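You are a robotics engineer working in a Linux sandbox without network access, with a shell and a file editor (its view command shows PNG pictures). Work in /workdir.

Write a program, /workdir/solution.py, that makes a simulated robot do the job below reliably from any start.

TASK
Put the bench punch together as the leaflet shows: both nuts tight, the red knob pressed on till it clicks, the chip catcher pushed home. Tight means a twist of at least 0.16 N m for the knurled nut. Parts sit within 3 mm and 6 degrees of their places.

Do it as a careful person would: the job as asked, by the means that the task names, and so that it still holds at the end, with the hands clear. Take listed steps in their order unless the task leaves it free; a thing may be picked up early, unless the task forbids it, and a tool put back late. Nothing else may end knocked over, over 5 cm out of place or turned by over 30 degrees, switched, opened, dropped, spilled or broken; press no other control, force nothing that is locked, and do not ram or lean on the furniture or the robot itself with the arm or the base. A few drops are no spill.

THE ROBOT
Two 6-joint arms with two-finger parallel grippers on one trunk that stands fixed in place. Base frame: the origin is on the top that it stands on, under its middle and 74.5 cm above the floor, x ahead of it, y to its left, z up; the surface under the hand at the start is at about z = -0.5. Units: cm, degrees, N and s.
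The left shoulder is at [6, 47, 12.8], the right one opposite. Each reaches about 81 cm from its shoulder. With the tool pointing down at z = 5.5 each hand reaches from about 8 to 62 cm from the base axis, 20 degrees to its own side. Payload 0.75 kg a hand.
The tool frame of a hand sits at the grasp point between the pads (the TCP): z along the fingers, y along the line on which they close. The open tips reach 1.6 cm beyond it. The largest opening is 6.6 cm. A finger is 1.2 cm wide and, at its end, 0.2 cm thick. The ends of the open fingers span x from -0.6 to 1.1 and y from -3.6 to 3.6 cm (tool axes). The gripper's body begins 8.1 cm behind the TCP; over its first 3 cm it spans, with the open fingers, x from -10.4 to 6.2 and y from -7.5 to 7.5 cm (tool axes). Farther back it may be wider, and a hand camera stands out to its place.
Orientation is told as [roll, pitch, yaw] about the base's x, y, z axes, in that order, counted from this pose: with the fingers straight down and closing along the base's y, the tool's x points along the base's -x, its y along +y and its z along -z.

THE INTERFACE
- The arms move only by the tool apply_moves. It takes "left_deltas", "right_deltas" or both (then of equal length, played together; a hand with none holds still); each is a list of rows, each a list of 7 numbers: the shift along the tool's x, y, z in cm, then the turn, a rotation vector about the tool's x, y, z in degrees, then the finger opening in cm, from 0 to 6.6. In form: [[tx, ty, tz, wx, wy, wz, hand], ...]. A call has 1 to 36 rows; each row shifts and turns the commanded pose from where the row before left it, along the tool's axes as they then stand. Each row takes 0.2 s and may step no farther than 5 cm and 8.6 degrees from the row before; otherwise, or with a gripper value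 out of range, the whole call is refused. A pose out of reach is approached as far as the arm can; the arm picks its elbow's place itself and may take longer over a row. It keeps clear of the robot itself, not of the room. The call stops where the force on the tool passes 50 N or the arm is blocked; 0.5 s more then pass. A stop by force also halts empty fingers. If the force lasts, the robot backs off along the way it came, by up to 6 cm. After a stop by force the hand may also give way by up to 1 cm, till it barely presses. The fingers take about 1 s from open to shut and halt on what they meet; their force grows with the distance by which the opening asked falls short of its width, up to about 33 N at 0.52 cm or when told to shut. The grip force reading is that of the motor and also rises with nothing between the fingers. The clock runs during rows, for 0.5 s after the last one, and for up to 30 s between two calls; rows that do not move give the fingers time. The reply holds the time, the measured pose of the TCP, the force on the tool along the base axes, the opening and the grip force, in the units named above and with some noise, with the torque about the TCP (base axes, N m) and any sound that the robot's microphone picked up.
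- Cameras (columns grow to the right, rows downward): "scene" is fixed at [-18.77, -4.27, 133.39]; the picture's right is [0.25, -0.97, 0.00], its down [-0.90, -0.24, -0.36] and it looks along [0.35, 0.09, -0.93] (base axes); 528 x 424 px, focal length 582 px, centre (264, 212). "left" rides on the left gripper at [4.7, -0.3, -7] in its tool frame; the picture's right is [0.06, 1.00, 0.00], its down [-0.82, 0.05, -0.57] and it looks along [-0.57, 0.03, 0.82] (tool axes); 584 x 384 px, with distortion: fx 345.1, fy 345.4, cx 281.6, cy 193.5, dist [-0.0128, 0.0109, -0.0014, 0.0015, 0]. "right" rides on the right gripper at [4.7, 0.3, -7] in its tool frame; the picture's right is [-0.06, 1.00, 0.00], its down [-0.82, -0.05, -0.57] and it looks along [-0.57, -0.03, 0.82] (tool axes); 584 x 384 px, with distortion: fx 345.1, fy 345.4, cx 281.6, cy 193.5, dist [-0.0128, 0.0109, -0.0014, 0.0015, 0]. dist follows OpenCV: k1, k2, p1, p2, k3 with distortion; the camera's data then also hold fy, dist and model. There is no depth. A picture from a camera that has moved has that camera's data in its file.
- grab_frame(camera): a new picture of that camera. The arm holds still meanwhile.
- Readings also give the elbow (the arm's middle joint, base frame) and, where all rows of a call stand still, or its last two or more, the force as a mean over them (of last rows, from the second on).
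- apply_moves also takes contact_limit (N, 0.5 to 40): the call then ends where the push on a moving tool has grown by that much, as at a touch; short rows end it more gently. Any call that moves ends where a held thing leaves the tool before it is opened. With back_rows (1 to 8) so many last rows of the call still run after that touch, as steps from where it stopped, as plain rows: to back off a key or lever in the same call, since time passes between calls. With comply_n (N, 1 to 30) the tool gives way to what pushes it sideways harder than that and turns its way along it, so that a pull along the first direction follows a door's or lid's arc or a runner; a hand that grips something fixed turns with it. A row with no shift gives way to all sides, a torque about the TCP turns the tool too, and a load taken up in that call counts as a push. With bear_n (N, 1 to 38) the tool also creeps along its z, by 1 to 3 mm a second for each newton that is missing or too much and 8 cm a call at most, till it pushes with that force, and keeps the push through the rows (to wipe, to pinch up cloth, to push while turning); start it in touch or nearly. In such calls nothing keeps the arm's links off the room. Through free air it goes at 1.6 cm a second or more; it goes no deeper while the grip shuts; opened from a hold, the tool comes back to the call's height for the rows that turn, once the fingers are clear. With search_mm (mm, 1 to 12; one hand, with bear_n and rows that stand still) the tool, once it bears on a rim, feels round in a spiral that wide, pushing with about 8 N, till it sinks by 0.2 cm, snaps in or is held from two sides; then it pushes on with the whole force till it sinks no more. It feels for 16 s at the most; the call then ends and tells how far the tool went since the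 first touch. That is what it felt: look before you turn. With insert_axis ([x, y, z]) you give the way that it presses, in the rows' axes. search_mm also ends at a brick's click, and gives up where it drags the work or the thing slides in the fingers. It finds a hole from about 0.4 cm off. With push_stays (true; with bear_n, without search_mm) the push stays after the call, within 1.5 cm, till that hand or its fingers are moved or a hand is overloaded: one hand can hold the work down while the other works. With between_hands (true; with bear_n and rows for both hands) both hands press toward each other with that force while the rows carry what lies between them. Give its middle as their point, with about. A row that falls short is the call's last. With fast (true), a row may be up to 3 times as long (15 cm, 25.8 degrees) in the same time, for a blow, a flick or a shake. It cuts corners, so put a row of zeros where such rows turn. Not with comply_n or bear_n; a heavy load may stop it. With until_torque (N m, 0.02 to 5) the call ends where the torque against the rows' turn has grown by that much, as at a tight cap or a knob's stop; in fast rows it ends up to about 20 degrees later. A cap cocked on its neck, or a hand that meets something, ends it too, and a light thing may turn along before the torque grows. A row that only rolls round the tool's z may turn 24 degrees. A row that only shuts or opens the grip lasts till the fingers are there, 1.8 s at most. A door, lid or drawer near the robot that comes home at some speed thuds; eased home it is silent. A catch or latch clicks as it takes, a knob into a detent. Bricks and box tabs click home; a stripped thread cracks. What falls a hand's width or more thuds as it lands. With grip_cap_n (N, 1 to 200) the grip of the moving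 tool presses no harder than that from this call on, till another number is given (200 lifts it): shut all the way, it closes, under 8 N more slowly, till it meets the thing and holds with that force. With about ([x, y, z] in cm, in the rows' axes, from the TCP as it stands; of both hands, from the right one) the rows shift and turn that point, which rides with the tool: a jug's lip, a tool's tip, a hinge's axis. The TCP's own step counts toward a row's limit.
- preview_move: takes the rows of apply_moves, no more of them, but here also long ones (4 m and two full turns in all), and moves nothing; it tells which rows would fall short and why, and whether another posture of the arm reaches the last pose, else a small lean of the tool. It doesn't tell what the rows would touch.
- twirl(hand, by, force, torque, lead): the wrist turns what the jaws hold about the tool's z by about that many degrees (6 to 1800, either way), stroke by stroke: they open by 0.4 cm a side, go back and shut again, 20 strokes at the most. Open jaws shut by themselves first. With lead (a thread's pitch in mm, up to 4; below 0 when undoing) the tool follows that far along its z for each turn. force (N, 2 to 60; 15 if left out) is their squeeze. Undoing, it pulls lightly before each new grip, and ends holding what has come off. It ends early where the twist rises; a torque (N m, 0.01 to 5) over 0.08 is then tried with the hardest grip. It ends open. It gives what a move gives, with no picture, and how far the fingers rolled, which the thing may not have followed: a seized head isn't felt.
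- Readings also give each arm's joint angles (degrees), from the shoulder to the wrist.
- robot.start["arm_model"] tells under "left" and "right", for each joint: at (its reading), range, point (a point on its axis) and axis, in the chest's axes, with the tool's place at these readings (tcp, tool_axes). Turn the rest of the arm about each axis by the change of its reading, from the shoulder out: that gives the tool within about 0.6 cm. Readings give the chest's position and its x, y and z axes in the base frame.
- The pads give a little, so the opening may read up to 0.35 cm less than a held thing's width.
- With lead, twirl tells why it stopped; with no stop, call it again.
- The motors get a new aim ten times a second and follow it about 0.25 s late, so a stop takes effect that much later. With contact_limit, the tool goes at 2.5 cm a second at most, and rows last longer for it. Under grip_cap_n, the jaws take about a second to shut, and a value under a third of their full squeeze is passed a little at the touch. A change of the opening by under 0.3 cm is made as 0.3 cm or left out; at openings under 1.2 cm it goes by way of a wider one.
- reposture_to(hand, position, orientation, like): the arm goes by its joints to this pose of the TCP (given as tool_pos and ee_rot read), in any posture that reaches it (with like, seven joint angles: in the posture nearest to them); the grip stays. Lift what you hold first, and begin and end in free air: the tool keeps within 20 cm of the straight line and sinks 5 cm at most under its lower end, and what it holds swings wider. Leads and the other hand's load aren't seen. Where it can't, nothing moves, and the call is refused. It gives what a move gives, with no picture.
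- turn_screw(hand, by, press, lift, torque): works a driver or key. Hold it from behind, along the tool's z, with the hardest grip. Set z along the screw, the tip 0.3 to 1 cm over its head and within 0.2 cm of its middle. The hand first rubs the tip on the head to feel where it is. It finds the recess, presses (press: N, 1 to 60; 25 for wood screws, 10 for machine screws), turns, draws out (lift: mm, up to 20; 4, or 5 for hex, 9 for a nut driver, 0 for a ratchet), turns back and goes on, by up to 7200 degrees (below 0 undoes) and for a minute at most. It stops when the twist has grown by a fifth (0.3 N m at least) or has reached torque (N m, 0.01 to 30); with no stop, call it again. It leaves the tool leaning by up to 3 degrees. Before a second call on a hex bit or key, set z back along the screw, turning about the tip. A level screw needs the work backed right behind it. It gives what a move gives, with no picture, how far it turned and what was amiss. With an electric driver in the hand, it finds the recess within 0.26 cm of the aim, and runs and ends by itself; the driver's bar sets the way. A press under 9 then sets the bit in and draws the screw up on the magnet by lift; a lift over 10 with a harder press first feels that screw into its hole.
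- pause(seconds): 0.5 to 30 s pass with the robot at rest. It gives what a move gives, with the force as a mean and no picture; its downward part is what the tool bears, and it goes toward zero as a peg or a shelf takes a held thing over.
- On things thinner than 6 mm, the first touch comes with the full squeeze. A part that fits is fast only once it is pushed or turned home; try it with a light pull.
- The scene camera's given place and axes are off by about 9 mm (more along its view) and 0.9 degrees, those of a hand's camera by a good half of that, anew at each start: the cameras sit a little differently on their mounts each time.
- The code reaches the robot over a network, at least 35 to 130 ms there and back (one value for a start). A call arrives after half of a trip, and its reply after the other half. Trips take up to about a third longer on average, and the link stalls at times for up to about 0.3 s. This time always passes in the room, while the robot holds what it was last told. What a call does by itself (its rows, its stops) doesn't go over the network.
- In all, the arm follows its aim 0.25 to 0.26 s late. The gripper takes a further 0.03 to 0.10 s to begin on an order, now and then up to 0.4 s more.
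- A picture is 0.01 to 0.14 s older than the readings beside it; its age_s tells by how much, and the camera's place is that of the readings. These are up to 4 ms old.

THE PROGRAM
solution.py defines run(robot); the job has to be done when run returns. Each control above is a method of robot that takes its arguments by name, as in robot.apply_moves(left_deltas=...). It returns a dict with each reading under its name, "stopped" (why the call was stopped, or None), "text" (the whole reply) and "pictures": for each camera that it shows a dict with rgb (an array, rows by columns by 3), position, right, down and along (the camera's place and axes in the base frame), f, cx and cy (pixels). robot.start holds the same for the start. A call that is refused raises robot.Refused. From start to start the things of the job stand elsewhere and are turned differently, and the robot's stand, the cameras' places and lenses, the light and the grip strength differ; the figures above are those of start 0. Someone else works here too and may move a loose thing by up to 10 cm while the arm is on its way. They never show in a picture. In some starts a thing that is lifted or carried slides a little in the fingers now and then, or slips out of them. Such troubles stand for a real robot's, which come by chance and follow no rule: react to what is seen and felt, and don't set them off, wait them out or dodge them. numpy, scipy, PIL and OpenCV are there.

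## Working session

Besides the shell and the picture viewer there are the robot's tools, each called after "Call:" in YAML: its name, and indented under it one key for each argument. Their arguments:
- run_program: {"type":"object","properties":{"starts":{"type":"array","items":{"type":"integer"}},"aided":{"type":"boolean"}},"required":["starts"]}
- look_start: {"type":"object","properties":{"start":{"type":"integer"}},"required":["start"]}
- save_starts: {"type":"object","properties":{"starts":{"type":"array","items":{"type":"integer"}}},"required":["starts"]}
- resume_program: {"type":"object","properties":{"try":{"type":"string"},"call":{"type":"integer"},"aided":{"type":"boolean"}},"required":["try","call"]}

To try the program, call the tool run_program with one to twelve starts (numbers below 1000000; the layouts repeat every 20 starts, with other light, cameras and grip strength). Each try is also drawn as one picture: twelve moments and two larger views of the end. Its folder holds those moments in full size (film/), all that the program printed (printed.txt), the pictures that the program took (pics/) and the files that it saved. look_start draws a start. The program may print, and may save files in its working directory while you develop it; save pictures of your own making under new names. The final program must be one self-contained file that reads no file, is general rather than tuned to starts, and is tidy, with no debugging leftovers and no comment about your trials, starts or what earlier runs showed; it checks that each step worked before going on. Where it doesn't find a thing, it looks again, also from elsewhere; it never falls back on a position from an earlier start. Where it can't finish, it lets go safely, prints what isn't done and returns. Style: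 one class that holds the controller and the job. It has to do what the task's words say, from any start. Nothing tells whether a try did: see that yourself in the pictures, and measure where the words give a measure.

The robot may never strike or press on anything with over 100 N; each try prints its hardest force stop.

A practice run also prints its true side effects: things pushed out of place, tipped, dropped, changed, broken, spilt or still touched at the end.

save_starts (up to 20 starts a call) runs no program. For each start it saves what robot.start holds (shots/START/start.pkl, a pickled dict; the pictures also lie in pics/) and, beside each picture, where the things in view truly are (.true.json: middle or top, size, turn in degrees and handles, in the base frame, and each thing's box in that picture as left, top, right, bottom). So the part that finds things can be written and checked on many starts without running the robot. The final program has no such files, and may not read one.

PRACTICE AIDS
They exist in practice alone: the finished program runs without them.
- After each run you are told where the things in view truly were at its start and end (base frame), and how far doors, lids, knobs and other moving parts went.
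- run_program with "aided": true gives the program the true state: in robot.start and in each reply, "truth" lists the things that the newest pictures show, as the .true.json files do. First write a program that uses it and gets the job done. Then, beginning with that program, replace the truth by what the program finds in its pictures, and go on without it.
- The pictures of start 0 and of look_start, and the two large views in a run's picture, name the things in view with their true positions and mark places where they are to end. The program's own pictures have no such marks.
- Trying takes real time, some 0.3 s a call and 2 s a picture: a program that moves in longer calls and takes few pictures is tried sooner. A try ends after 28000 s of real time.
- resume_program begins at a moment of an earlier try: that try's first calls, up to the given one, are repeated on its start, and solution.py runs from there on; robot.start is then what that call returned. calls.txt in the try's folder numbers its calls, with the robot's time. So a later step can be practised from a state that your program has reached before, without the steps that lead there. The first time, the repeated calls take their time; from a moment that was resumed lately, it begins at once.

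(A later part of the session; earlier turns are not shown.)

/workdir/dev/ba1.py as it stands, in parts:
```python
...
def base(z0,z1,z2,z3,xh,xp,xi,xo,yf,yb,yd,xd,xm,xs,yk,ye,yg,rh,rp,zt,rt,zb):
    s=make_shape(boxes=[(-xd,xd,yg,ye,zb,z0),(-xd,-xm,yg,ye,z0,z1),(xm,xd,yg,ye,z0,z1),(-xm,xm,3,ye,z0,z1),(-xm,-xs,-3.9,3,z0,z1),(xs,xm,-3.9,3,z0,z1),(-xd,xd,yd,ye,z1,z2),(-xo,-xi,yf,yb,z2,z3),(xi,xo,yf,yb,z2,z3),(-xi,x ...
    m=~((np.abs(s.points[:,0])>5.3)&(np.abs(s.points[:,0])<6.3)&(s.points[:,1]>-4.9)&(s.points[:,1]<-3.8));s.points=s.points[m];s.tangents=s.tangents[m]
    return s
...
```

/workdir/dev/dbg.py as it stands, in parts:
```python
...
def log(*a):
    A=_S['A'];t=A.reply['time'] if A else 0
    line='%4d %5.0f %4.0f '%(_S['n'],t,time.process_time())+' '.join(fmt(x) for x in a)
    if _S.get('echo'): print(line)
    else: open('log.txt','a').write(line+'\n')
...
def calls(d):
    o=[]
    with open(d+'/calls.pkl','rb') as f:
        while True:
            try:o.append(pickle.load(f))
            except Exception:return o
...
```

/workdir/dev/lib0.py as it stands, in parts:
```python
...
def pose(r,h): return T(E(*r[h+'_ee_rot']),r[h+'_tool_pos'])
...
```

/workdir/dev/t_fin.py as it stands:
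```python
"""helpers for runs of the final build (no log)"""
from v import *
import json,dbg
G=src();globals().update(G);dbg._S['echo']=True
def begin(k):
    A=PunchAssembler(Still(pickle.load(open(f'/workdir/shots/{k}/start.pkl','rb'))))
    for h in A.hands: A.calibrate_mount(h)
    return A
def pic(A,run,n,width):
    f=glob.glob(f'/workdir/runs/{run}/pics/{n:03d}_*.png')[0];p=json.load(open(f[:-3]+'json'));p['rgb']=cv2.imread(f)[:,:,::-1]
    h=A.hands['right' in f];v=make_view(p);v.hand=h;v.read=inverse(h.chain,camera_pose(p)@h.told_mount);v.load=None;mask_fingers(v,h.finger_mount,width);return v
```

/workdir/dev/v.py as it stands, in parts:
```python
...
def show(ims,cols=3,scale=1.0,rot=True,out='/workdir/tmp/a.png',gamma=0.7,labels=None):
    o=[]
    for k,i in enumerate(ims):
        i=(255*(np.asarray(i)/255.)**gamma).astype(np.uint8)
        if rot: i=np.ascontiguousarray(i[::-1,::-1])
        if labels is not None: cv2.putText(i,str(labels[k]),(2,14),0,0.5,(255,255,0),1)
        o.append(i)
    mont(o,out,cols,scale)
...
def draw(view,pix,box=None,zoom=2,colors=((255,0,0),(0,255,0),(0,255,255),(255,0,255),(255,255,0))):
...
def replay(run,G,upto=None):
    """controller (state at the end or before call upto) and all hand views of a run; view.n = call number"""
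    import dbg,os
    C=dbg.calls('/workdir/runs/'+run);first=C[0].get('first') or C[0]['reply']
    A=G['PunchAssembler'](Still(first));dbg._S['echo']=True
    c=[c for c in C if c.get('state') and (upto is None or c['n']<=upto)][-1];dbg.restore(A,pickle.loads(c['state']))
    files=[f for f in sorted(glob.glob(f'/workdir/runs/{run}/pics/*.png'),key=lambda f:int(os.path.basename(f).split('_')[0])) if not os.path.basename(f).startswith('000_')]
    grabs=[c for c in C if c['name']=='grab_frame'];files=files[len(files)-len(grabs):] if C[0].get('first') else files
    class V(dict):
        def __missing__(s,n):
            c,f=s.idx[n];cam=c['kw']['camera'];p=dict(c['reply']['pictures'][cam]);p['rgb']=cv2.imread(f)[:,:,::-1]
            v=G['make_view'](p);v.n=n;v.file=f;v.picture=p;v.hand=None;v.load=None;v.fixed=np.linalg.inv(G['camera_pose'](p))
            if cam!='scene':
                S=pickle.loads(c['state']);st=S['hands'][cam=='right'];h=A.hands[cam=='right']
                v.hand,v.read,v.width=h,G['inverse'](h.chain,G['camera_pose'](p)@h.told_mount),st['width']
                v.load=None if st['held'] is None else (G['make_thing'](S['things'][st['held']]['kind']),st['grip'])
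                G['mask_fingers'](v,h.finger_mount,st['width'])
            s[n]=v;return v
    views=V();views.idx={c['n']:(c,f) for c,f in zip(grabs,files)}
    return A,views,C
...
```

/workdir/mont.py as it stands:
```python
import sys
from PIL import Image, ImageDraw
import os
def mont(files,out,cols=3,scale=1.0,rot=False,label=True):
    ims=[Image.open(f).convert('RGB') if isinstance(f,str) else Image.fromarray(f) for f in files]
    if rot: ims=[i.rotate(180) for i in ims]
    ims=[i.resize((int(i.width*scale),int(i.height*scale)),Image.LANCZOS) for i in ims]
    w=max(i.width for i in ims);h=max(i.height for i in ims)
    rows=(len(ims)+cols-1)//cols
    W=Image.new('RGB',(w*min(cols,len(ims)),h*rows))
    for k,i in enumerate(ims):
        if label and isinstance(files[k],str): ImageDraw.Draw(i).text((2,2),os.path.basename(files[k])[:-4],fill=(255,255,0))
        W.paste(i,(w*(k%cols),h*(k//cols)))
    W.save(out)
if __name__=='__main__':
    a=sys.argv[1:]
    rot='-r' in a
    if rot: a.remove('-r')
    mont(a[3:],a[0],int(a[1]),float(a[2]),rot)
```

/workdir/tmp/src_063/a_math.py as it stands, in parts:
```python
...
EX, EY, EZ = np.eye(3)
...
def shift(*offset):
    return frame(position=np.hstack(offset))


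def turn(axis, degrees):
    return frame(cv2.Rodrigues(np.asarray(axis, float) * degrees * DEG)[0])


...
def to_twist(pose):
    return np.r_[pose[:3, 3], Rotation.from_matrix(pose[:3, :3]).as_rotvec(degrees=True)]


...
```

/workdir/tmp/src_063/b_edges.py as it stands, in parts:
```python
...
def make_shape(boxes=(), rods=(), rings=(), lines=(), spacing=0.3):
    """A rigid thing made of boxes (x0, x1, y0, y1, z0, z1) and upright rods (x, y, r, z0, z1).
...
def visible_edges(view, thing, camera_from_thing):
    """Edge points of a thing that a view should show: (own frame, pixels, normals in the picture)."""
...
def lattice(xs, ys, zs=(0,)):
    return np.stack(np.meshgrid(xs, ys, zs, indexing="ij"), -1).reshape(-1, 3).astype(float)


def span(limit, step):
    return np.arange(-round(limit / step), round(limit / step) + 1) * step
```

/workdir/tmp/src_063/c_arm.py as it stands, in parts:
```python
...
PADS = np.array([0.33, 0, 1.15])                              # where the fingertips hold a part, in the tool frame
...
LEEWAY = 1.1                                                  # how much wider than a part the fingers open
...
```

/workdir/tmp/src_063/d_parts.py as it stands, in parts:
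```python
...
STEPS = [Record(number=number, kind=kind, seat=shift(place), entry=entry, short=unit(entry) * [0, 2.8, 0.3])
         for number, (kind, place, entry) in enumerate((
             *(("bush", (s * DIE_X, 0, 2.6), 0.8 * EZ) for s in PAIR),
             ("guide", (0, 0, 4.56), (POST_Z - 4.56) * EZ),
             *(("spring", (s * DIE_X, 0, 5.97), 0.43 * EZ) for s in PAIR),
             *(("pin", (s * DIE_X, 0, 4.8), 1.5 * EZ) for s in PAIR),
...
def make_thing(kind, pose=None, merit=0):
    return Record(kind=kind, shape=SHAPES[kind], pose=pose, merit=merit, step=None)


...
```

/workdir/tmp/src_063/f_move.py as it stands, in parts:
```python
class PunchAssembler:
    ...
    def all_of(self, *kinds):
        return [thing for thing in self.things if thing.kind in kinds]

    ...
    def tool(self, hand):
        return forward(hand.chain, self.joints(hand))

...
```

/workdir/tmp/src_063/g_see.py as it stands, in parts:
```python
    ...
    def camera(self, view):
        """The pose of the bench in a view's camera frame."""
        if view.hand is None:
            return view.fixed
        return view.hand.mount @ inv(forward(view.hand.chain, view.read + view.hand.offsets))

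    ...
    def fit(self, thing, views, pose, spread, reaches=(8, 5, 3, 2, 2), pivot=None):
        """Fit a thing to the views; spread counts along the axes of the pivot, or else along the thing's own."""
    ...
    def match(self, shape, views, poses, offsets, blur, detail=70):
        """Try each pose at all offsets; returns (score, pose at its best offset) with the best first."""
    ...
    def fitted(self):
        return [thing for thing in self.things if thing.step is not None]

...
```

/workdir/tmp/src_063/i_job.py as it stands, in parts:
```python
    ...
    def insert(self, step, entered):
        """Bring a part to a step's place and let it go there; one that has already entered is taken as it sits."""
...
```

View /workdir/tmp/a.png

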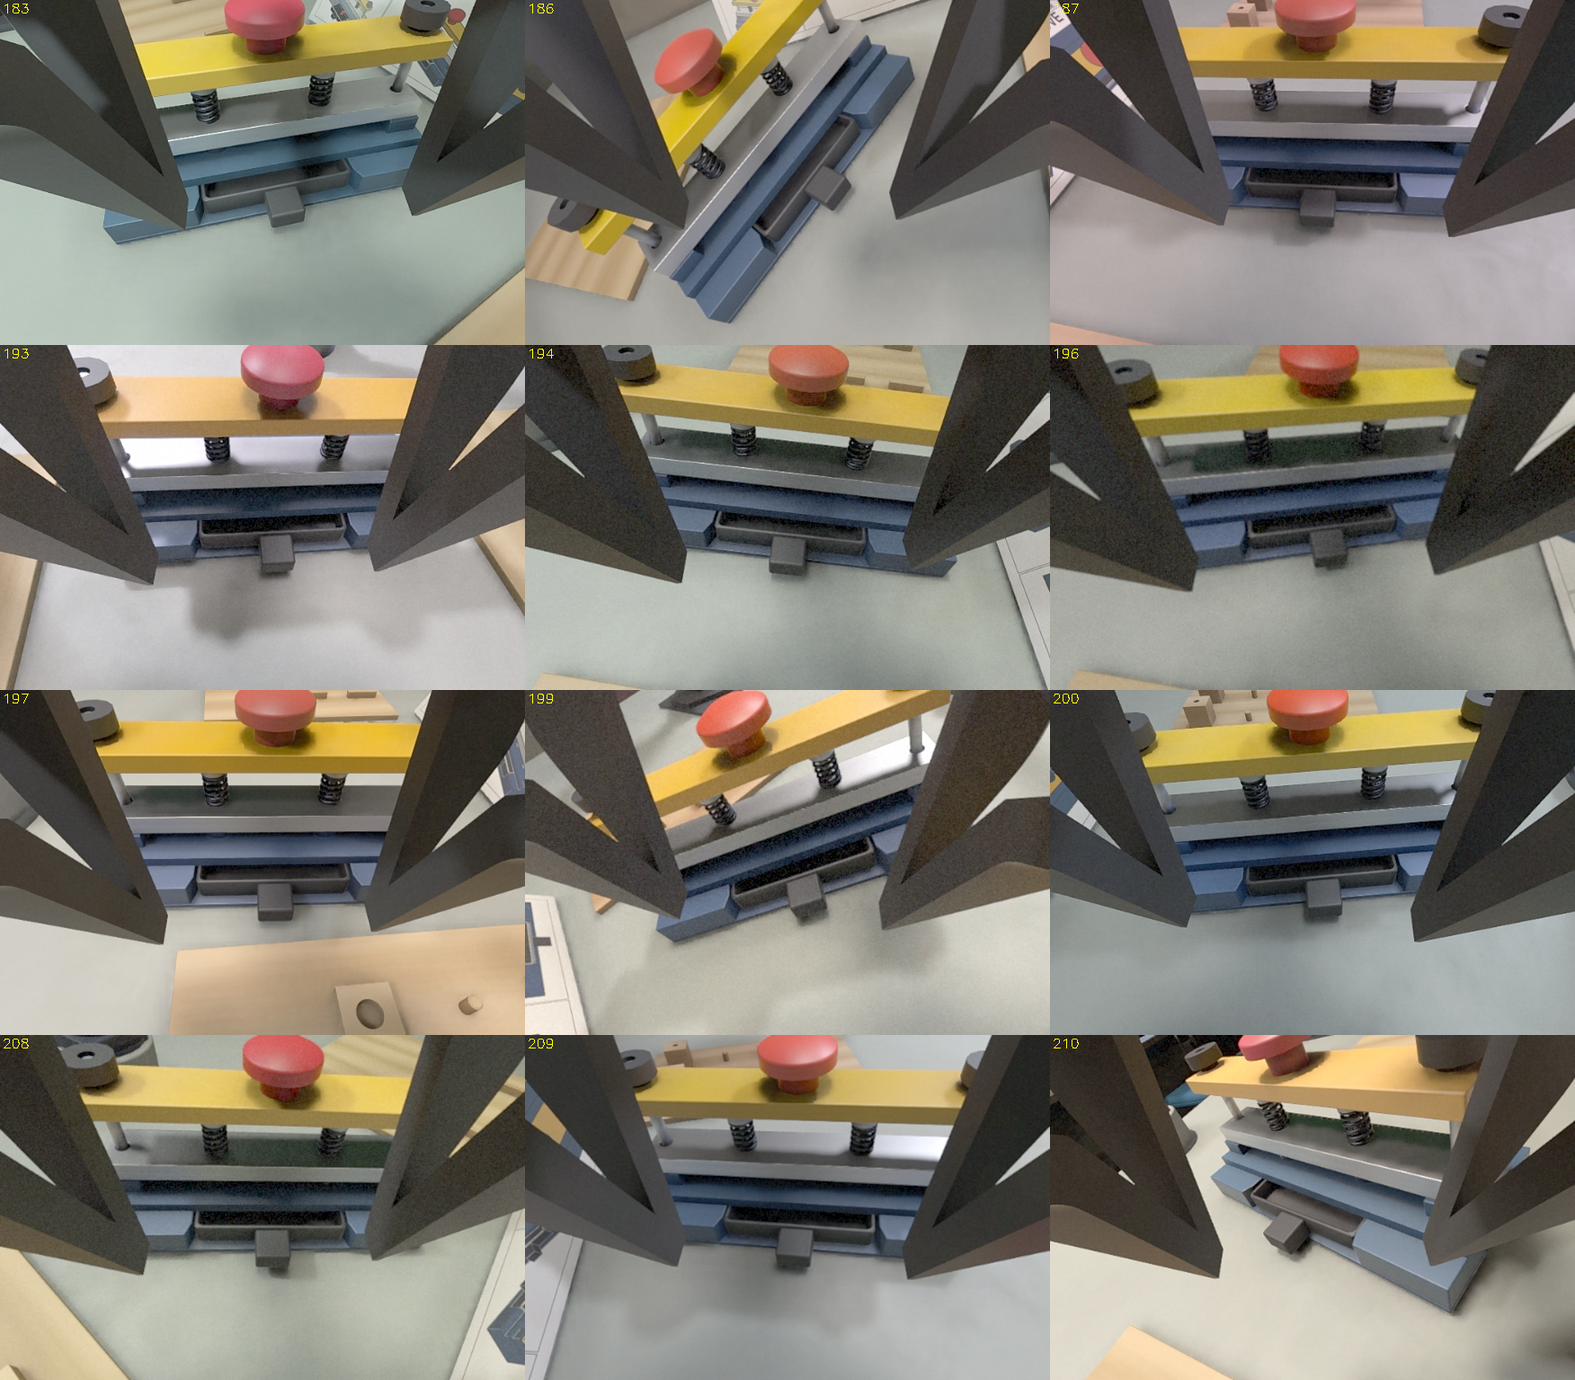

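```bash
cd /workdir/dev && cat > t_210.py <<'E'
from t_fin import *
import os
dbg._S['echo']=False
for run,k,b in (('063_start210',10,(31.6,-4.5,-15)),('063_start197',17,(25.7,-9.7,-9)),('063_start186',6,(33,-3.3,-31))):
    A=begin(k);N=sorted(int(os.path.basename(f).split('_')[0]) for f in glob.glob(f'/workdir/runs/{run}/pics/*.png'))[-3:]
    for n in N[(k!=10):]:
        v=pic(A,run,n,6.6);c=A.all_of('catcher')[0];c.pose=None
        A.things=[t for t in A.things if t.kind in('base','catcher')]
        for s in STEPS[:-1]: A.things.append(make_thing(s.kind));A.things[-1].step=s.number
        parts=[(A.base.shape,0*EZ)]+[(p.shape,STEPS[p.step].seat[:3,3]) for p in A.fitted()]
        punch=make_shape(boxes=np.vstack([s.boxes+p[:,None] for s,p in parts]),rods=np.vstack([s.rods+[x,y,0,z,z] for s,(x,y,z) in parts]))
        R=A.match(punch,[v],[shift(b[0],b[1],-.5)@turn(EZ,b[2]+y) for y in span(8,2)],lattice(span(4,.3),span(4,.3),span(3,.5)),3,300)
        best=None
        for _,p in R[:6]:
            for it in range(3):
                A.base.pose=p
                for t in A.fitted(): t.pose=p@STEPS[t.step].seat
                f=A.fit(A.base,[v],p,[1]*3+[4]*3,(10,6,4,3,2,2));p=f.pose
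            if best is None or f.merit>best.merit: best=f
        A.base.pose=best.pose
        for t in A.fitted(): t.pose=best.pose@STEPS[t.step].seat
        pl=best.pose@STEPS[-1].seat
        g=max((A.fit(c,[v],pl@shift(0,y,0)@turn(EZ,w),[.2,.3,.02,.1,.1,3]) for y in (0,-.2,-.4) for w in (-3,0,3)),key=lambda f:f.merit)
        print(run,n,'%.2f %.0f | %.2f %.0f'%(best.share,best.count,g.share,g.count),to_twist(inv(pl)@g.pose))
E
python3 t_210.py; cd ..; grep -h "confirm catcher" runs/0{45,52,55,60}_*/log.txt | cut -c17-150; python3 - <<'E'
import glob
for f in sorted(glob.glob('/workdir/runs/060_start190/log.txt')):
    print(''.join(l[:170]+'\n'*(len(l)>170) for l in open(f).readlines()[-32:] if 'sneak' not in l))
E
```

```text
063_start210 894 0.63 639 | 0.65 154 [-0.002 -0.247 -0.004  0.004  0.     3.265]
063_start210 896 0.71 885 | 0.68 145 [ 0.117 -0.276 -0.004  0.01  -0.012  1.893]
063_start210 898 0.67 669 | 0.76 200 [ 0.06  -0.078 -0.002 -0.016 -0.006  2.645]
063_start197 901 0.60 674 | 0.79 188 [-0.006 -0.023 -0.005  0.021  0.007  0.354]
063_start197 904 0.68 910 | 0.76 163 [ 0.008 -0.012 -0.005  0.029 -0.013 -0.056]
063_start186 950 0.73 970 | 0.67 159 [-0.051  0.027 -0.003  0.01   0.007 -0.499]
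063_start186 952 0.69 709 | 0.68 164 [-0.056  0.029 -0.003  0.019 -0.01  -0.305]
confirm catcher 0.64 33.81 0.12 [-0.04 0.09 -0.07 0.03 -0.06 -0.32] TRUE [0.05 -2.26 1.60]t0 y43 base [-0.13 -0.14 0.03]
confirm catcher 0.73 44.51 0.12 [-0.01 0.04 -0.12 0.16 -0.05 -0.13] TRUE [0.07 -2.25 1.60]t1 y-15 base [-0.50 -0.06 0.10]
confirm catcher 0.67 37.67 0.15 [-0.03 0.10 -0.10 0.02 -0.01 0.20] TRUE [0.00 -2.30 1.60]t1 y-34 base [0.37 0.32 -0.00]
confirm catcher 0.78 55.32 0.04 [0.04 0.00 -0.01 -0.08 0.06 -0.07] TRUE [-0.01 -2.26 1.70]t0 y-77 base [-0.11 -0.18 0.03]
confirm catcher 0.75 47.82 0.10 [-0.00 -0.01 0.10 0.02 -0.01 0.35] TRUE [-0.08 -2.38 1.60]t1 y160 base [-0.08 -0.52 -0.17]
confirm catcher 0.62 30.06 0.11 [-0.10 0.00 0.06 -0.00 -0.01 0.69] TRUE [-0.00 -2.30 1.50]t1 y-177 base [-0.25 -0.07 0.13]
confirm catcher 0.67 38.16 0.13 [0.07 0.06 -0.09 0.08 -0.06 0.26] TRUE [0.07 -2.28 1.60]t1 y163 base [0.14 0.38 0.01]
confirm catcher 0.65 35.99 0.18 [-0.02 0.10 -0.15 0.31 -0.03 -0.23] TRUE [0.11 -2.28 1.60]t1 y-131 base [-0.24 0.03 0.03]
confirm catcher 0.57 23.93 0.18 [0.04 0.11 -0.13 -0.04 0.06 0.27] TRUE [-0.07 -2.30 1.50]t1 y178 base [-0.31 -0.44 0.05]
confirm catcher 0.62 29.60 0.08 [0.00 0.07 -0.02 -0.03 0.03 -0.50] TRUE [0.02 -2.30 1.50]t0 y-3 base [0.60 0.19 0.17]
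confirm catcher 0.72 41.72 0.11 [0.06 0.09 -0.04 0.05 0.08 0.07] TRUE [0.06 -2.20 1.60]t1 y-179 base [-0.20 0.22 0.04]
confirm catcher 0.76 38.43 0.30 [-0.01 0.13 -0.26 0.01 -0.01 0.04] TRUE [-0.04 -2.22 1.60]t1 y-34 base [0.44 0.33 0.00]
confirm catcher 0.73 49.62 0.15 [0.00 -0.15 0.02 0.13 -0.01 1.48] TRUE [0.02 -2.47 1.60]t1 y-75 base [-0.05 -0.13 -0.02]
confirm catcher 0.53 16.76 0.19 [0.00 0.07 -0.17 0.08 -0.05 -0.09] TRUE [-0.04 -2.25 1.60]t1 y-20 base [0.38 0.16 0.18]
confirm catcher 0.70 37.26 0.05 [-0.03 0.04 -0.01 0.02 -0.01 0.03] TRUE [-0.04 -2.25 1.60]t1 y160 base [-0.10 -0.40 -0.07]
confirm catcher 0.70 36.18 0.13 [-0.02 0.01 -0.13 -0.01 -0.05 0.26] TRUE [0.06 -2.32 1.50]t1 y-174 base [-0.19 0.01 0.18]
confirm catcher 0.65 34.16 0.07 [-0.02 0.06 -0.02 -0.03 0.03 0.18] TRUE [0.03 -2.20 1.50]t1 y-31 base [0.15 0.07 0.05]
confirm catcher 0.74 47.65 0.14 [0.02 0.10 -0.10 0.15 0.04 0.15] TRUE [0.04 -2.24 1.60]t0 y-171 base [-0.18 -0.03 0.02]
confirm catcher 0.65 33.14 0.12 [0.04 0.06 -0.10 0.09 -0.06 -0.37] TRUE [0.08 -2.25 1.60]t1 y-15 base [-0.50 -0.09 0.09]
confirm catcher 0.66 35.17 0.20 [0.01 0.13 -0.16 0.08 0.03 0.05] TRUE [-0.07 -2.22 1.60]t0 y-33 base [0.48 0.29 0.10]
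confirm catcher 0.64 34.81 0.10 [-0.02 0.10 -0.02 -0.06 0.03 -0.36] TRUE [-0.04 -2.26 1.60]t1 y-76 base [-0.08 -0.13 -0.05]
confirm catcher 0.69 42.31 0.03 [-0.03 0.00 -0.01 -0.03 -0.01 0.23] TRUE [0.00 -2.25 1.60]t1 y159 base [-0.25 -0.34 -0.21]
confirm catcher 0.59 26.68 0.18 [-0.06 0.14 -0.09 0.07 0.03 -0.41] TRUE [-0.05 -2.30 1.50]t1 y-176 base [-0.19 -0.00 0.13]
confirm catcher 0.67 31.34 0.07 [0.03 0.05 0.04 0.02 -0.03 -0.07] TRUE [0.07 -2.28 1.60]t1 y36 base [-0.09 -0.03 0.02]
confirm catcher 0.72 44.63 0.04 [0.02 0.03 0.03 0.05 -0.02 -0.38] TRUE [0.01 -2.26 1.60]t1 y167 base [0.19 0.37 0.10]
confirm catcher 0.79 52.34 0.15 [-0.04 0.07 -0.12 0.14 -0.02 -0.47] TRUE [-0.06 -2.18 1.60]t1 y-14 base [-0.47 -0.10 0.11]
confirm catcher 0.66 30.79 0.15 [-0.15 0.01 0.01 0.07 0.03 0.58] TRUE [-0.01 -2.30 1.60]t1 y-177 base [-0.27 0.19 -0.05]
confirm catcher 0.64 24.83 0.21 [-0.06 0.08 -0.19 0.01 -0.01 -0.09] TRUE [-0.05 -2.27 1.60]t1 y-131 base [-0.23 -0.18 0.05]
confirm catcher 0.56 21.78 0.07 [0.04 0.06 -0.02 -0.05 -0.02 -0.82] TRUE [-0.03 -2.20 1.60]t1 y179 base [-0.16 -0.31 0.14]
confirm catcher 0.68 37.29 0.12 [0.05 0.05 -0.10 0.08 -0.01 0.05] TRUE [0.04 -2.32 1.50]t1 y-8 base [0.63 0.26 0.20]
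confirm catcher 0.69 39.86 0.11 [-0.02 0.05 -0.10 -0.04 -0.06 0.18] TRUE [-0.05 -2.31 1.50]t1 y-18 base [0.13 -0.42 0.10]
confirm catcher 0.66 35.71 0.08 [-0.07 0.00 -0.01 0.05 -0.02 0.44] TRUE [-0.03 -2.30 1.60]t1 y-177 base [-0.26 0.21 0.00]
confirm catcher 0.60 27.70 0.17 [-0.04 0.11 -0.13 0.02 0.04 0.06] TRUE [-0.09 -2.22 1.60]t1 y-33 base [0.49 0.29 0.07]
confirm catcher 0.59 27.63 0.17 [0.11 0.12 0.05 -0.07 -0.01 -0.23] TRUE [-0.03 -2.26 1.60]t0 y-77 base [-0.01 -0.21 -0.07]
confirm catcher 0.65 29.61 0.03 [0.01 0.00 0.03 -0.05 -0.03 0.14] TRUE [0.10 -2.21 1.60]t1 y159 base [-0.32 -0.27 -0.23]
confirm catcher 0.52 16.34 0.16 [-0.00 0.10 -0.13 -0.01 0.01 0.20] TRUE [-0.02 -2.30 1.50]t1 y-177 base [-0.23 -0.05 0.20]
confirm catcher 0.79 41.14 0.15 [-0.05 0.07 -0.12 0.02 0.01 -0.38] TRUE [0.01 -2.20 1.60]t1 y2 base [-0.05 -0.13 0.02]
confirm catcher 0.73 45.77 0.18 [0.05 0.14 -0.10 0.09 -0.02 0.40] TRUE [0.09 -2.25 1.60]t1 y165 base [0.11 0.38 0.09]
confirm catcher 0.78 52.24 0.14 [-0.03 0.09 -0.11 0.10 -0.01 -0.57] TRUE [0.07 -2.25 1.60]t1 y-15 base [-0.55 -0.07 0.13]
confirm catcher 0.65 36.71 0.21 [-0.04 -0.10 0.18 0.09 -0.01 -0.02] TRUE [-0.14 -2.20 1.60]t1 y-174 base [-0.33 0.13 0.06]
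confirm catcher 0.68 39.67 0.13 [-0.00 0.07 -0.11 0.13 0.03 0.21] TRUE [-0.09 -2.27 1.60]t1 y-130 base [-0.26 -0.14 0.02]
confirm catcher 0.57 23.06 0.15 [0.03 0.07 -0.13 -0.02 0.06 -0.02] TRUE [-0.06 -2.30 1.50]t1 y-177 base [-0.24 -0.40 0.05]
confirm catcher 0.70 32.19 0.13 [-0.02 -0.00 -0.12 0.01 -0.02 -0.04] TRUE [0.02 -2.21 1.60]t1 y-20 base [0.14 -0.45 0.05]
 948  2090  186   before grip 0.66 101.26 [-0.15 -0.06 -0.00 0.01 -0.09 0.02]
 953  2098  186   gripped catcher 2.30 2.36
 955  2101  187   in hand catcher 0.55 67.67 True [-0.13 -0.04 0.23 0.19 -0.66 0.11]
 958  2113  190   in hand catcher 0.66 83.52 True [-0.01 0.00 0.01 0.14 -0.14 -0.19]
 958  2113  190   base 0.66 94.57 True [-0.08 0.21 0.06 -0.05 0.28 -0.45]
 965  2134  192   helper 0 [-3.42 3.56 3.76]
 966  2136  192   bear [-0.00 -0.00 -14.00] [1.70 -4.50 15.00] [0.00 -0.02 0.00]
 974  2151  192   drive 0 0.64 [0.16 -0.04 0.00] [-3.90 -6.30 0.10] [-0.01 -0.00 0.01] [4.30 -5.70 29.00]
 975  2153  192   drive 0 0.63 [0.16 -0.04 -0.07] [-7.10 -12.00 1.40] [-0.02 -0.00 -0.00] [4.00 -4.60 31.10]
 976  2154  192   drive 3 0.61 [0.13 -0.04 -0.08] [-4.00 -11.40 1.80] [-0.02 0.00 0.00] [4.50 1.50 34.60]
 978  2158  192   drive 0 5.85 [0.12 -0.03 -0.33] [0.70 -2.60 0.50] [-0.00 0.01 -0.00] [2.30 -0.50 32.00]
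 979  2160  192   drive 3 5.84 [0.13 -0.03 -0.34] [-4.00 -10.00 -2.00] [-0.01 0.01 0.01] [3.20 5.00 34.10]
 980  2162  192   drive 6 5.83 [0.12 -0.03 -0.33] [-5.40 -15.00 -1.10] [-0.01 0.01 0.01] [4.30 6.80 33.90]
 981  2164  192   drive 9 5.69 [0.07 -0.02 -0.33] [-5.20 -16.70 -2.70] [-0.08 -0.12 0.02] [5.10 4.80 27.40]
 982  2165  192   drive 12 5.41 [0.08 -0.02 -0.19] [-7.40 -19.10 -1.00] [-0.29 -0.24 -0.01] [4.70 15.20 33.90]
 983  2167  192   drive 15 4.76 [0.12 -0.03 0.07] [-8.50 -20.40 0.40] [-0.35 -0.24 -0.02] [6.10 19.20 36.10]
 984  2169  192   drive 15 3.82 [0.08 -0.02 0.02] [-8.30 -20.40 0.50] [-0.31 -0.25 -0.01] [8.20 16.70 35.20]
 985  2171  192   drive 15 2.97 [0.11 -0.03 -0.02] [-8.60 -22.00 -0.30] [-0.25 -0.25 -0.01] [9.70 13.60 35.70]
 986  2173  192   drive 15 2.05 [0.12 -0.03 -0.04] [-8.20 -21.10 0.50] [-0.24 -0.25 -0.01] [8.00 15.50 35.00]
 987  2174  192   drive 15 1.11 [0.13 -0.03 -0.02] [-8.20 -22.30 -0.50] [-0.24 -0.25 -0.01] [8.50 16.20 35.00]
 988  2176  192   drive 15 0.57 [0.18 -0.05 -0.04] [-11.10 -27.50 2.30] [-0.24 -0.25 -0.01] [6.80 15.70 32.80]
 989  2178  192   drive 15 0.55 [0.18 -0.05 -0.04] [-7.30 -24.10 -0.90] [-0.24 -0.25 -0.01] [6.90 15.50 33.50]
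 990  2180  192   drive 18 0.53 [0.18 -0.05 -0.03] [-7.90 -24.80 -1.50] [-0.13 -0.26 0.02] [9.40 15.90 33.00]
 992  2182  192   slid [0.20 0.15 -0.06 -0.63 -0.11 -0.07] TRUE [0.10 -2.25 1.60]t1 y-15 base [-0.47 -0.24 0.13]
 993  2184  192   bear [0.00 0.00 0.00] [3.00 -4.50 -0.30] [0.08 0.00 0.01]
1001  2201  194   base 0.71 1486.90 True [0.12 -0.15 0.07 -0.08 0.07 0.57]
1001  2201  194   trace 52:0.1 52:0.1 53:0.1 54:0.1 54:0.1
1001  2201  194 confirm catcher 0.78 52.24 0.14 [-0.03 0.09 -0.11 0.10 -0.01 -0.57] TRUE [0.07 -2.25 1.60]t1 y-15 base [-0.55 -0.07 0.13]
1001  2201  194 DONE 11 catcher
```

```bash
cd /workdir/dev && cat > t_all.py <<'E'
from v import *
import os
F=sorted(glob.glob(f'/workdir/runs/{sys.argv[1]}/pics/*.png'),key=lambda f:int(os.path.basename(f).split('_')[0]))[33:]
ims=[cv2.resize(cv2.imread(f)[:,:,::-1],(146,96),interpolation=cv2.INTER_AREA) for f in F]
show(ims,13,1,labels=[os.path.basename(f)[:-4].replace('_right','r').replace('_left','l') for f in F],gamma=0.55)
E
python3 t_all.py 063_start187; grep -l "\-2.47 1.60" ../runs/05[25]_*/log.txt
```

```text
../runs/052_start122/log.txt
```

View /workdir/tmp/a.png

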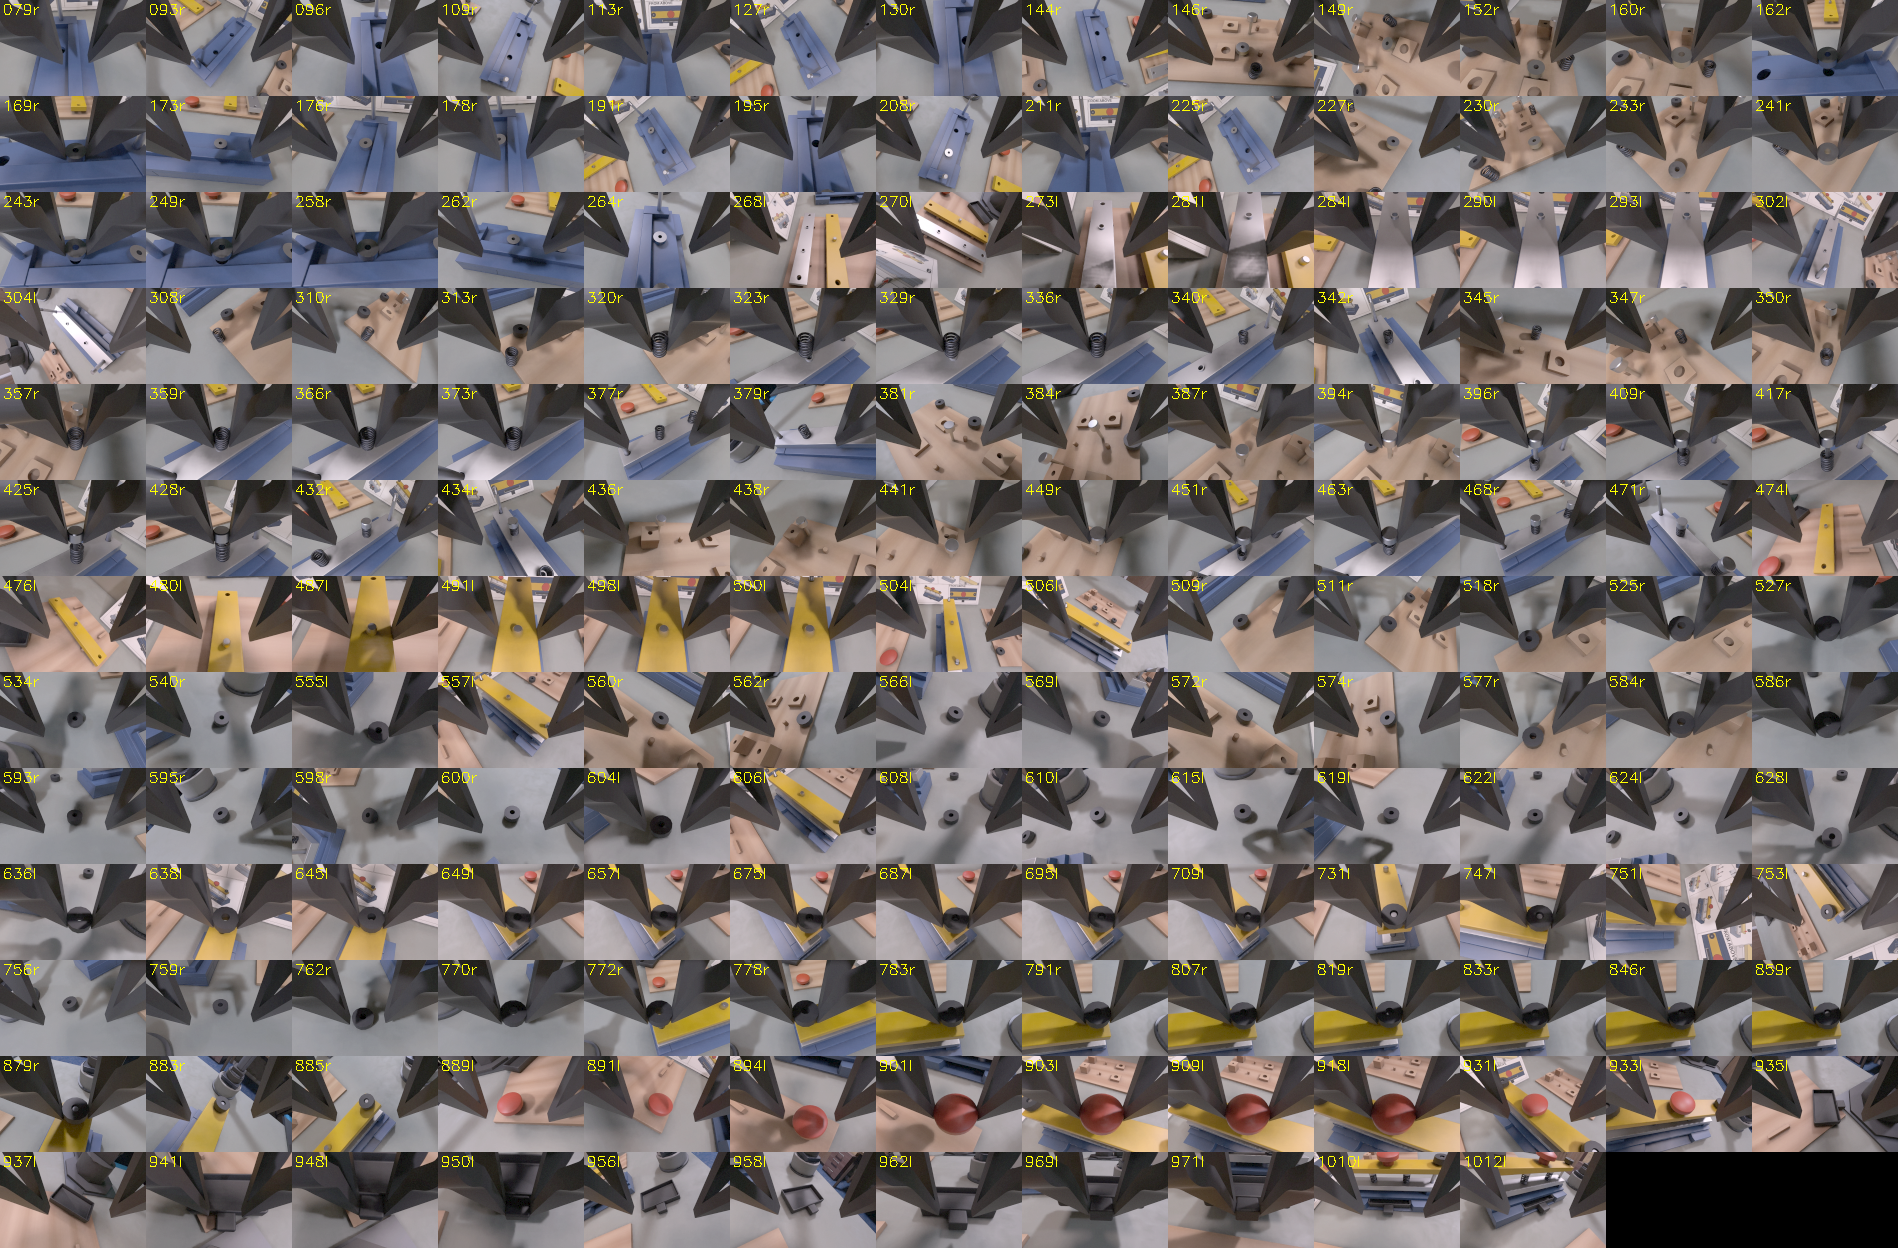

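```bash
cd /workdir/dev && cat > t_187.py <<'E'
from t_fin import *
dbg._S['echo']=False
A=begin(7);run='063_start187';ims=[];A.things=[]
for n in (555,604,628):
    v=pic(A,run,n,2.64+LEEWAY);h=v.hand;tool=inv(A.camera(v))@h.mount;p=make_thing('nut')
    exp=tool@shift(0,0,3)@shift(PADS*[0,1,1])@turn(EY,180)@shift(0,0,-.85)
    f0=A.fit(p,[v],exp,[.2,.2,.02,.2,.2,.1],(10,6,4,2,2))
    R=A.match(p.shape,[v],[exp@turn(EY,a) for a in span(10,5)],lattice(span(2,.1),span(2,.1),span(1,.2)),3,100)
    f=max((A.fit(p,[v],x,[.5]*3+[5,5,.01]) for _,x in R),key=lambda f:f.merit)
    print(n,'expected %.2f %.0f'%(f0.share,f0.count),'best %.2f %.0f'%(f.share,f.count),to_twist(inv(exp)@f.pose),tool[:3,3])
    ims.append(draw(v,[visible_edges(v,p,A.camera(v)@x)[1] for x in (exp,f.pose)],None,1))
show(ims,3,1,gamma=.55)
E
python3 t_187.py
```

```text
555 expected 0.13 16 best 0.78 67 [ 0.534 -1.66   1.521 -1.759  0.267 -0.075] [11.23   7.963  3.672]
604 expected 0.14 18 best 0.83 106 [ 0.555 -0.513  1.863 -2.569  0.373 -0.203] [11.966 -8.513  3.381]
628 expected 0.25 32 best 0.96 117 [-0.246 -0.922  0.102 -0.903  0.843  0.076] [11.009  6.934  5.063]
```

View /workdir/tmp/a.png

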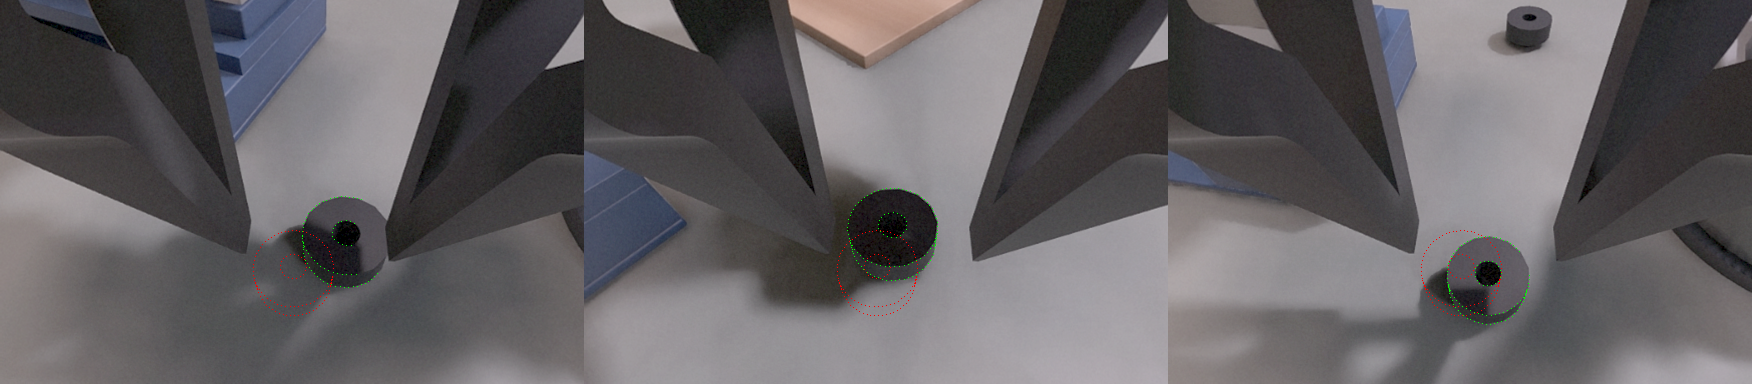

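```bash
cd /workdir && awk '$1>=690 && $1<=790' runs/060_start198/log.txt | grep -v "sneak\|preview" | cut -c1-170; python3 - <<'E'
import sys,glob,re;sys.path.insert(0,'dev')
import dbg,numpy as np
same,cross=[],[]
for d in sorted(glob.glob('runs/055_*')+glob.glob('runs/060_*')):
    cam={c['n']:c['kw']['camera'] for c in dbg.calls(d) if c['name']=='grab_frame'}
    for l in open(d+'/log.txt'):
        m=re.match(r' *(\d+).*before grip (\S+) \S+ \[([^\]]*)',l)
        if m:
            n=int(m[1]);p=max(k for k in cam if k<n);e=np.linalg.norm(list(map(float,m[3].split()[:3])))
            (same if cam[p]==cam[n] else cross).append((d[-3:],n,float(m[2]),round(e,2)))
print(len(same),np.percentile([s[3] for s in same],[50,90,100]),[s for s in same if s[2]<.4]);print(len(cross),[(a,b,c,float(d)) for a,b,c,d in cross])
E
```

```text
 691  1502  140 plan catcher 4.80 l2:1.5 l0:1.5 r30:2.4 r30:0.7 [9.00 18.09]
 693  1507  140   before grip 0.72 84.45 [-0.09 0.01 0.00 -0.02 0.02 0.10]
 698  1515  140   gripped catcher 2.29 2.36
 700  1518  140   in hand catcher 0.52 54.35 True [0.03 -0.02 0.04 0.40 0.29 0.52]
 702  1522  141   in hand catcher 0.55 57.79 True [-0.00 0.00 0.01 -0.13 0.05 -0.05]
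 711  1537  141 inspect catcher 2 catcher 0.69 69.90 tilt 1.11 [8.89 21.89 -0.56] [-0.08 -0.00 0.27]
 714  1544  142 plan catcher 1.72 r30:2.3 r30:0.7 [24.97 -15.85]
 717  1554  142   before grip 0.24 34.19 [0.40 -0.07 0.00 -0.03 0.10 0.83]
 717  1554  142 TROUBLE 11 the catcher is no longer where it was seen
 721  1570  146   base 0.71 817.43 True [0.06 -0.16 0.08 0.31 -0.01 0.27]
 727  1585  147 inspect catcher 2 catcher 0.66 62.13 tilt 0.64 [9.06 21.95 -0.80] [0.17 0.06 -0.24]
 731  1590  147 inspect catcher 2 catcher 0.66 56.53 tilt 0.49 [9.02 21.99 -0.83] [-0.04 0.04 -0.03]
 733  1595  148 plan catcher 2.69 r29:3.2 r30:0.7 [25.01 -16.04]
 736  1605  148   before grip 0.47 71.66 [0.19 0.09 0.01 0.00 0.32 -0.34]
 741  1613  149   gripped catcher 2.29 2.36
 743  1616  149   in hand catcher 0.52 52.81 True [0.05 -0.04 -0.03 -0.36 0.45 0.45]
 743  1616  149 TROUBLE 11 there is no room for the hand
 745  1625  152   in hand catcher 0.56 57.01 True [0.04 -0.01 -0.07 0.14 0.02 0.08]
 751  1638  155   base 0.81 899.03 True [-0.02 0.05 0.04 0.25 0.04 -0.04]
 756  1655  155 inspect catcher 2 catcher 0.61 51.39 tilt 0.33 [10.78 12.24 -0.66] [-0.14 0.17 0.15]
 760  1662  156 inspect catcher 2 catcher 0.64 57.27 tilt 0.28 [10.77 12.25 -0.68] [-0.01 0.01 -0.02]
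 761  1668  157 plan catcher 1.74 r29:2.3 r30:0.7 [25.00 -15.99]
 763  1676  157   before grip 0.29 48.28 [0.30 0.18 0.00 0.02 0.03 -0.74]
 763  1676  157 TROUBLE 11 the catcher is no longer where it was seen
 766  1684  160   base 0.81 910.38 True [0.00 -0.02 0.05 0.21 0.04 -0.03]
 771  1701  161 inspect catcher 2 catcher 0.63 54.35 tilt 0.24 [10.76 12.25 -0.65] [-0.01 -0.01 0.04]
 775  1708  162 inspect catcher 2 catcher 0.63 55.46 tilt 0.39 [10.79 12.26 -0.65] [0.03 0.01 -0.00]
 776  1714  163 plan catcher 2.73 r29:3.3 r30:0.7 [24.99 -16.01]
 778  1723  163   before grip 0.55 78.59 [0.37 0.15 0.00 -0.01 -0.00 -0.24]
 783  1731  163   gripped catcher 2.29 2.36
 785  1734  163   in hand catcher 0.65 56.22 True [-0.12 -0.08 0.01 -0.04 1.37 0.29]
 788  1744  164   in hand catcher 0.63 54.37 True [-0.03 -0.01 -0.01 0.75 0.84 -0.29]
 788  1744  165   base 0.34 115.61 True [0.00 -0.15 0.05 0.20 -0.10 -0.09]
331 [0.04 0.1  0.26] [('142', 198, 0.09, np.float64(0.09)), ('149', 196, 0.07, np.float64(0.24)), ('157', 720, 0.38, np.float64(0.26)), ('158', 692, 0.15, np.float64(0.1)), ('185', 71, 0.07, np.float64(0.06)), ('195', 737, 0.33, np.float64(0.08))]
29 [('141', 913, 0.38, 0.24), ('142', 126, 0.89, 0.21), ('145', 133, 0.78, 0.01), ('148', 782, 0.57, 0.04), ('150', 785, 0.63, 0.2), ('151', 624, 0.59, 0.2), ('152', 477, 0.65, 0.05), ('155', 65, 0.71, 0.06), ('155', 367, 0.99, 0.21), ('157', 740, 0.47, 0.04), ('158', 795, 0.49, 0.44), ('180', 65, 0.73, 0.04), ('180', 355, 0.69, 0.02), ('180', 502, 0.93, 0.01), ('181', 951, 0.5, 0.09), ('182', 118, 0.82, 0.25), ('182', 726, 0.54, 0.19), ('185', 157, 0.81, 0.02), ('188', 200, 0.74, 0.04), ('190', 274, 0.69, 0.23), ('190', 948, 0.66, 0.16), ('191', 533, 0.6, 0.17), ('192', 383, 0.86, 0.06), ('195', 66, 0.69, 0.11), ('195', 413, 0.71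, 0.37), ('198', 717, 0.24, 0.41), ('198', 736, 0.47, 0.21), ('198', 763, 0.29, 0.35), ('198', 778, 0.55, 0.4)]
```

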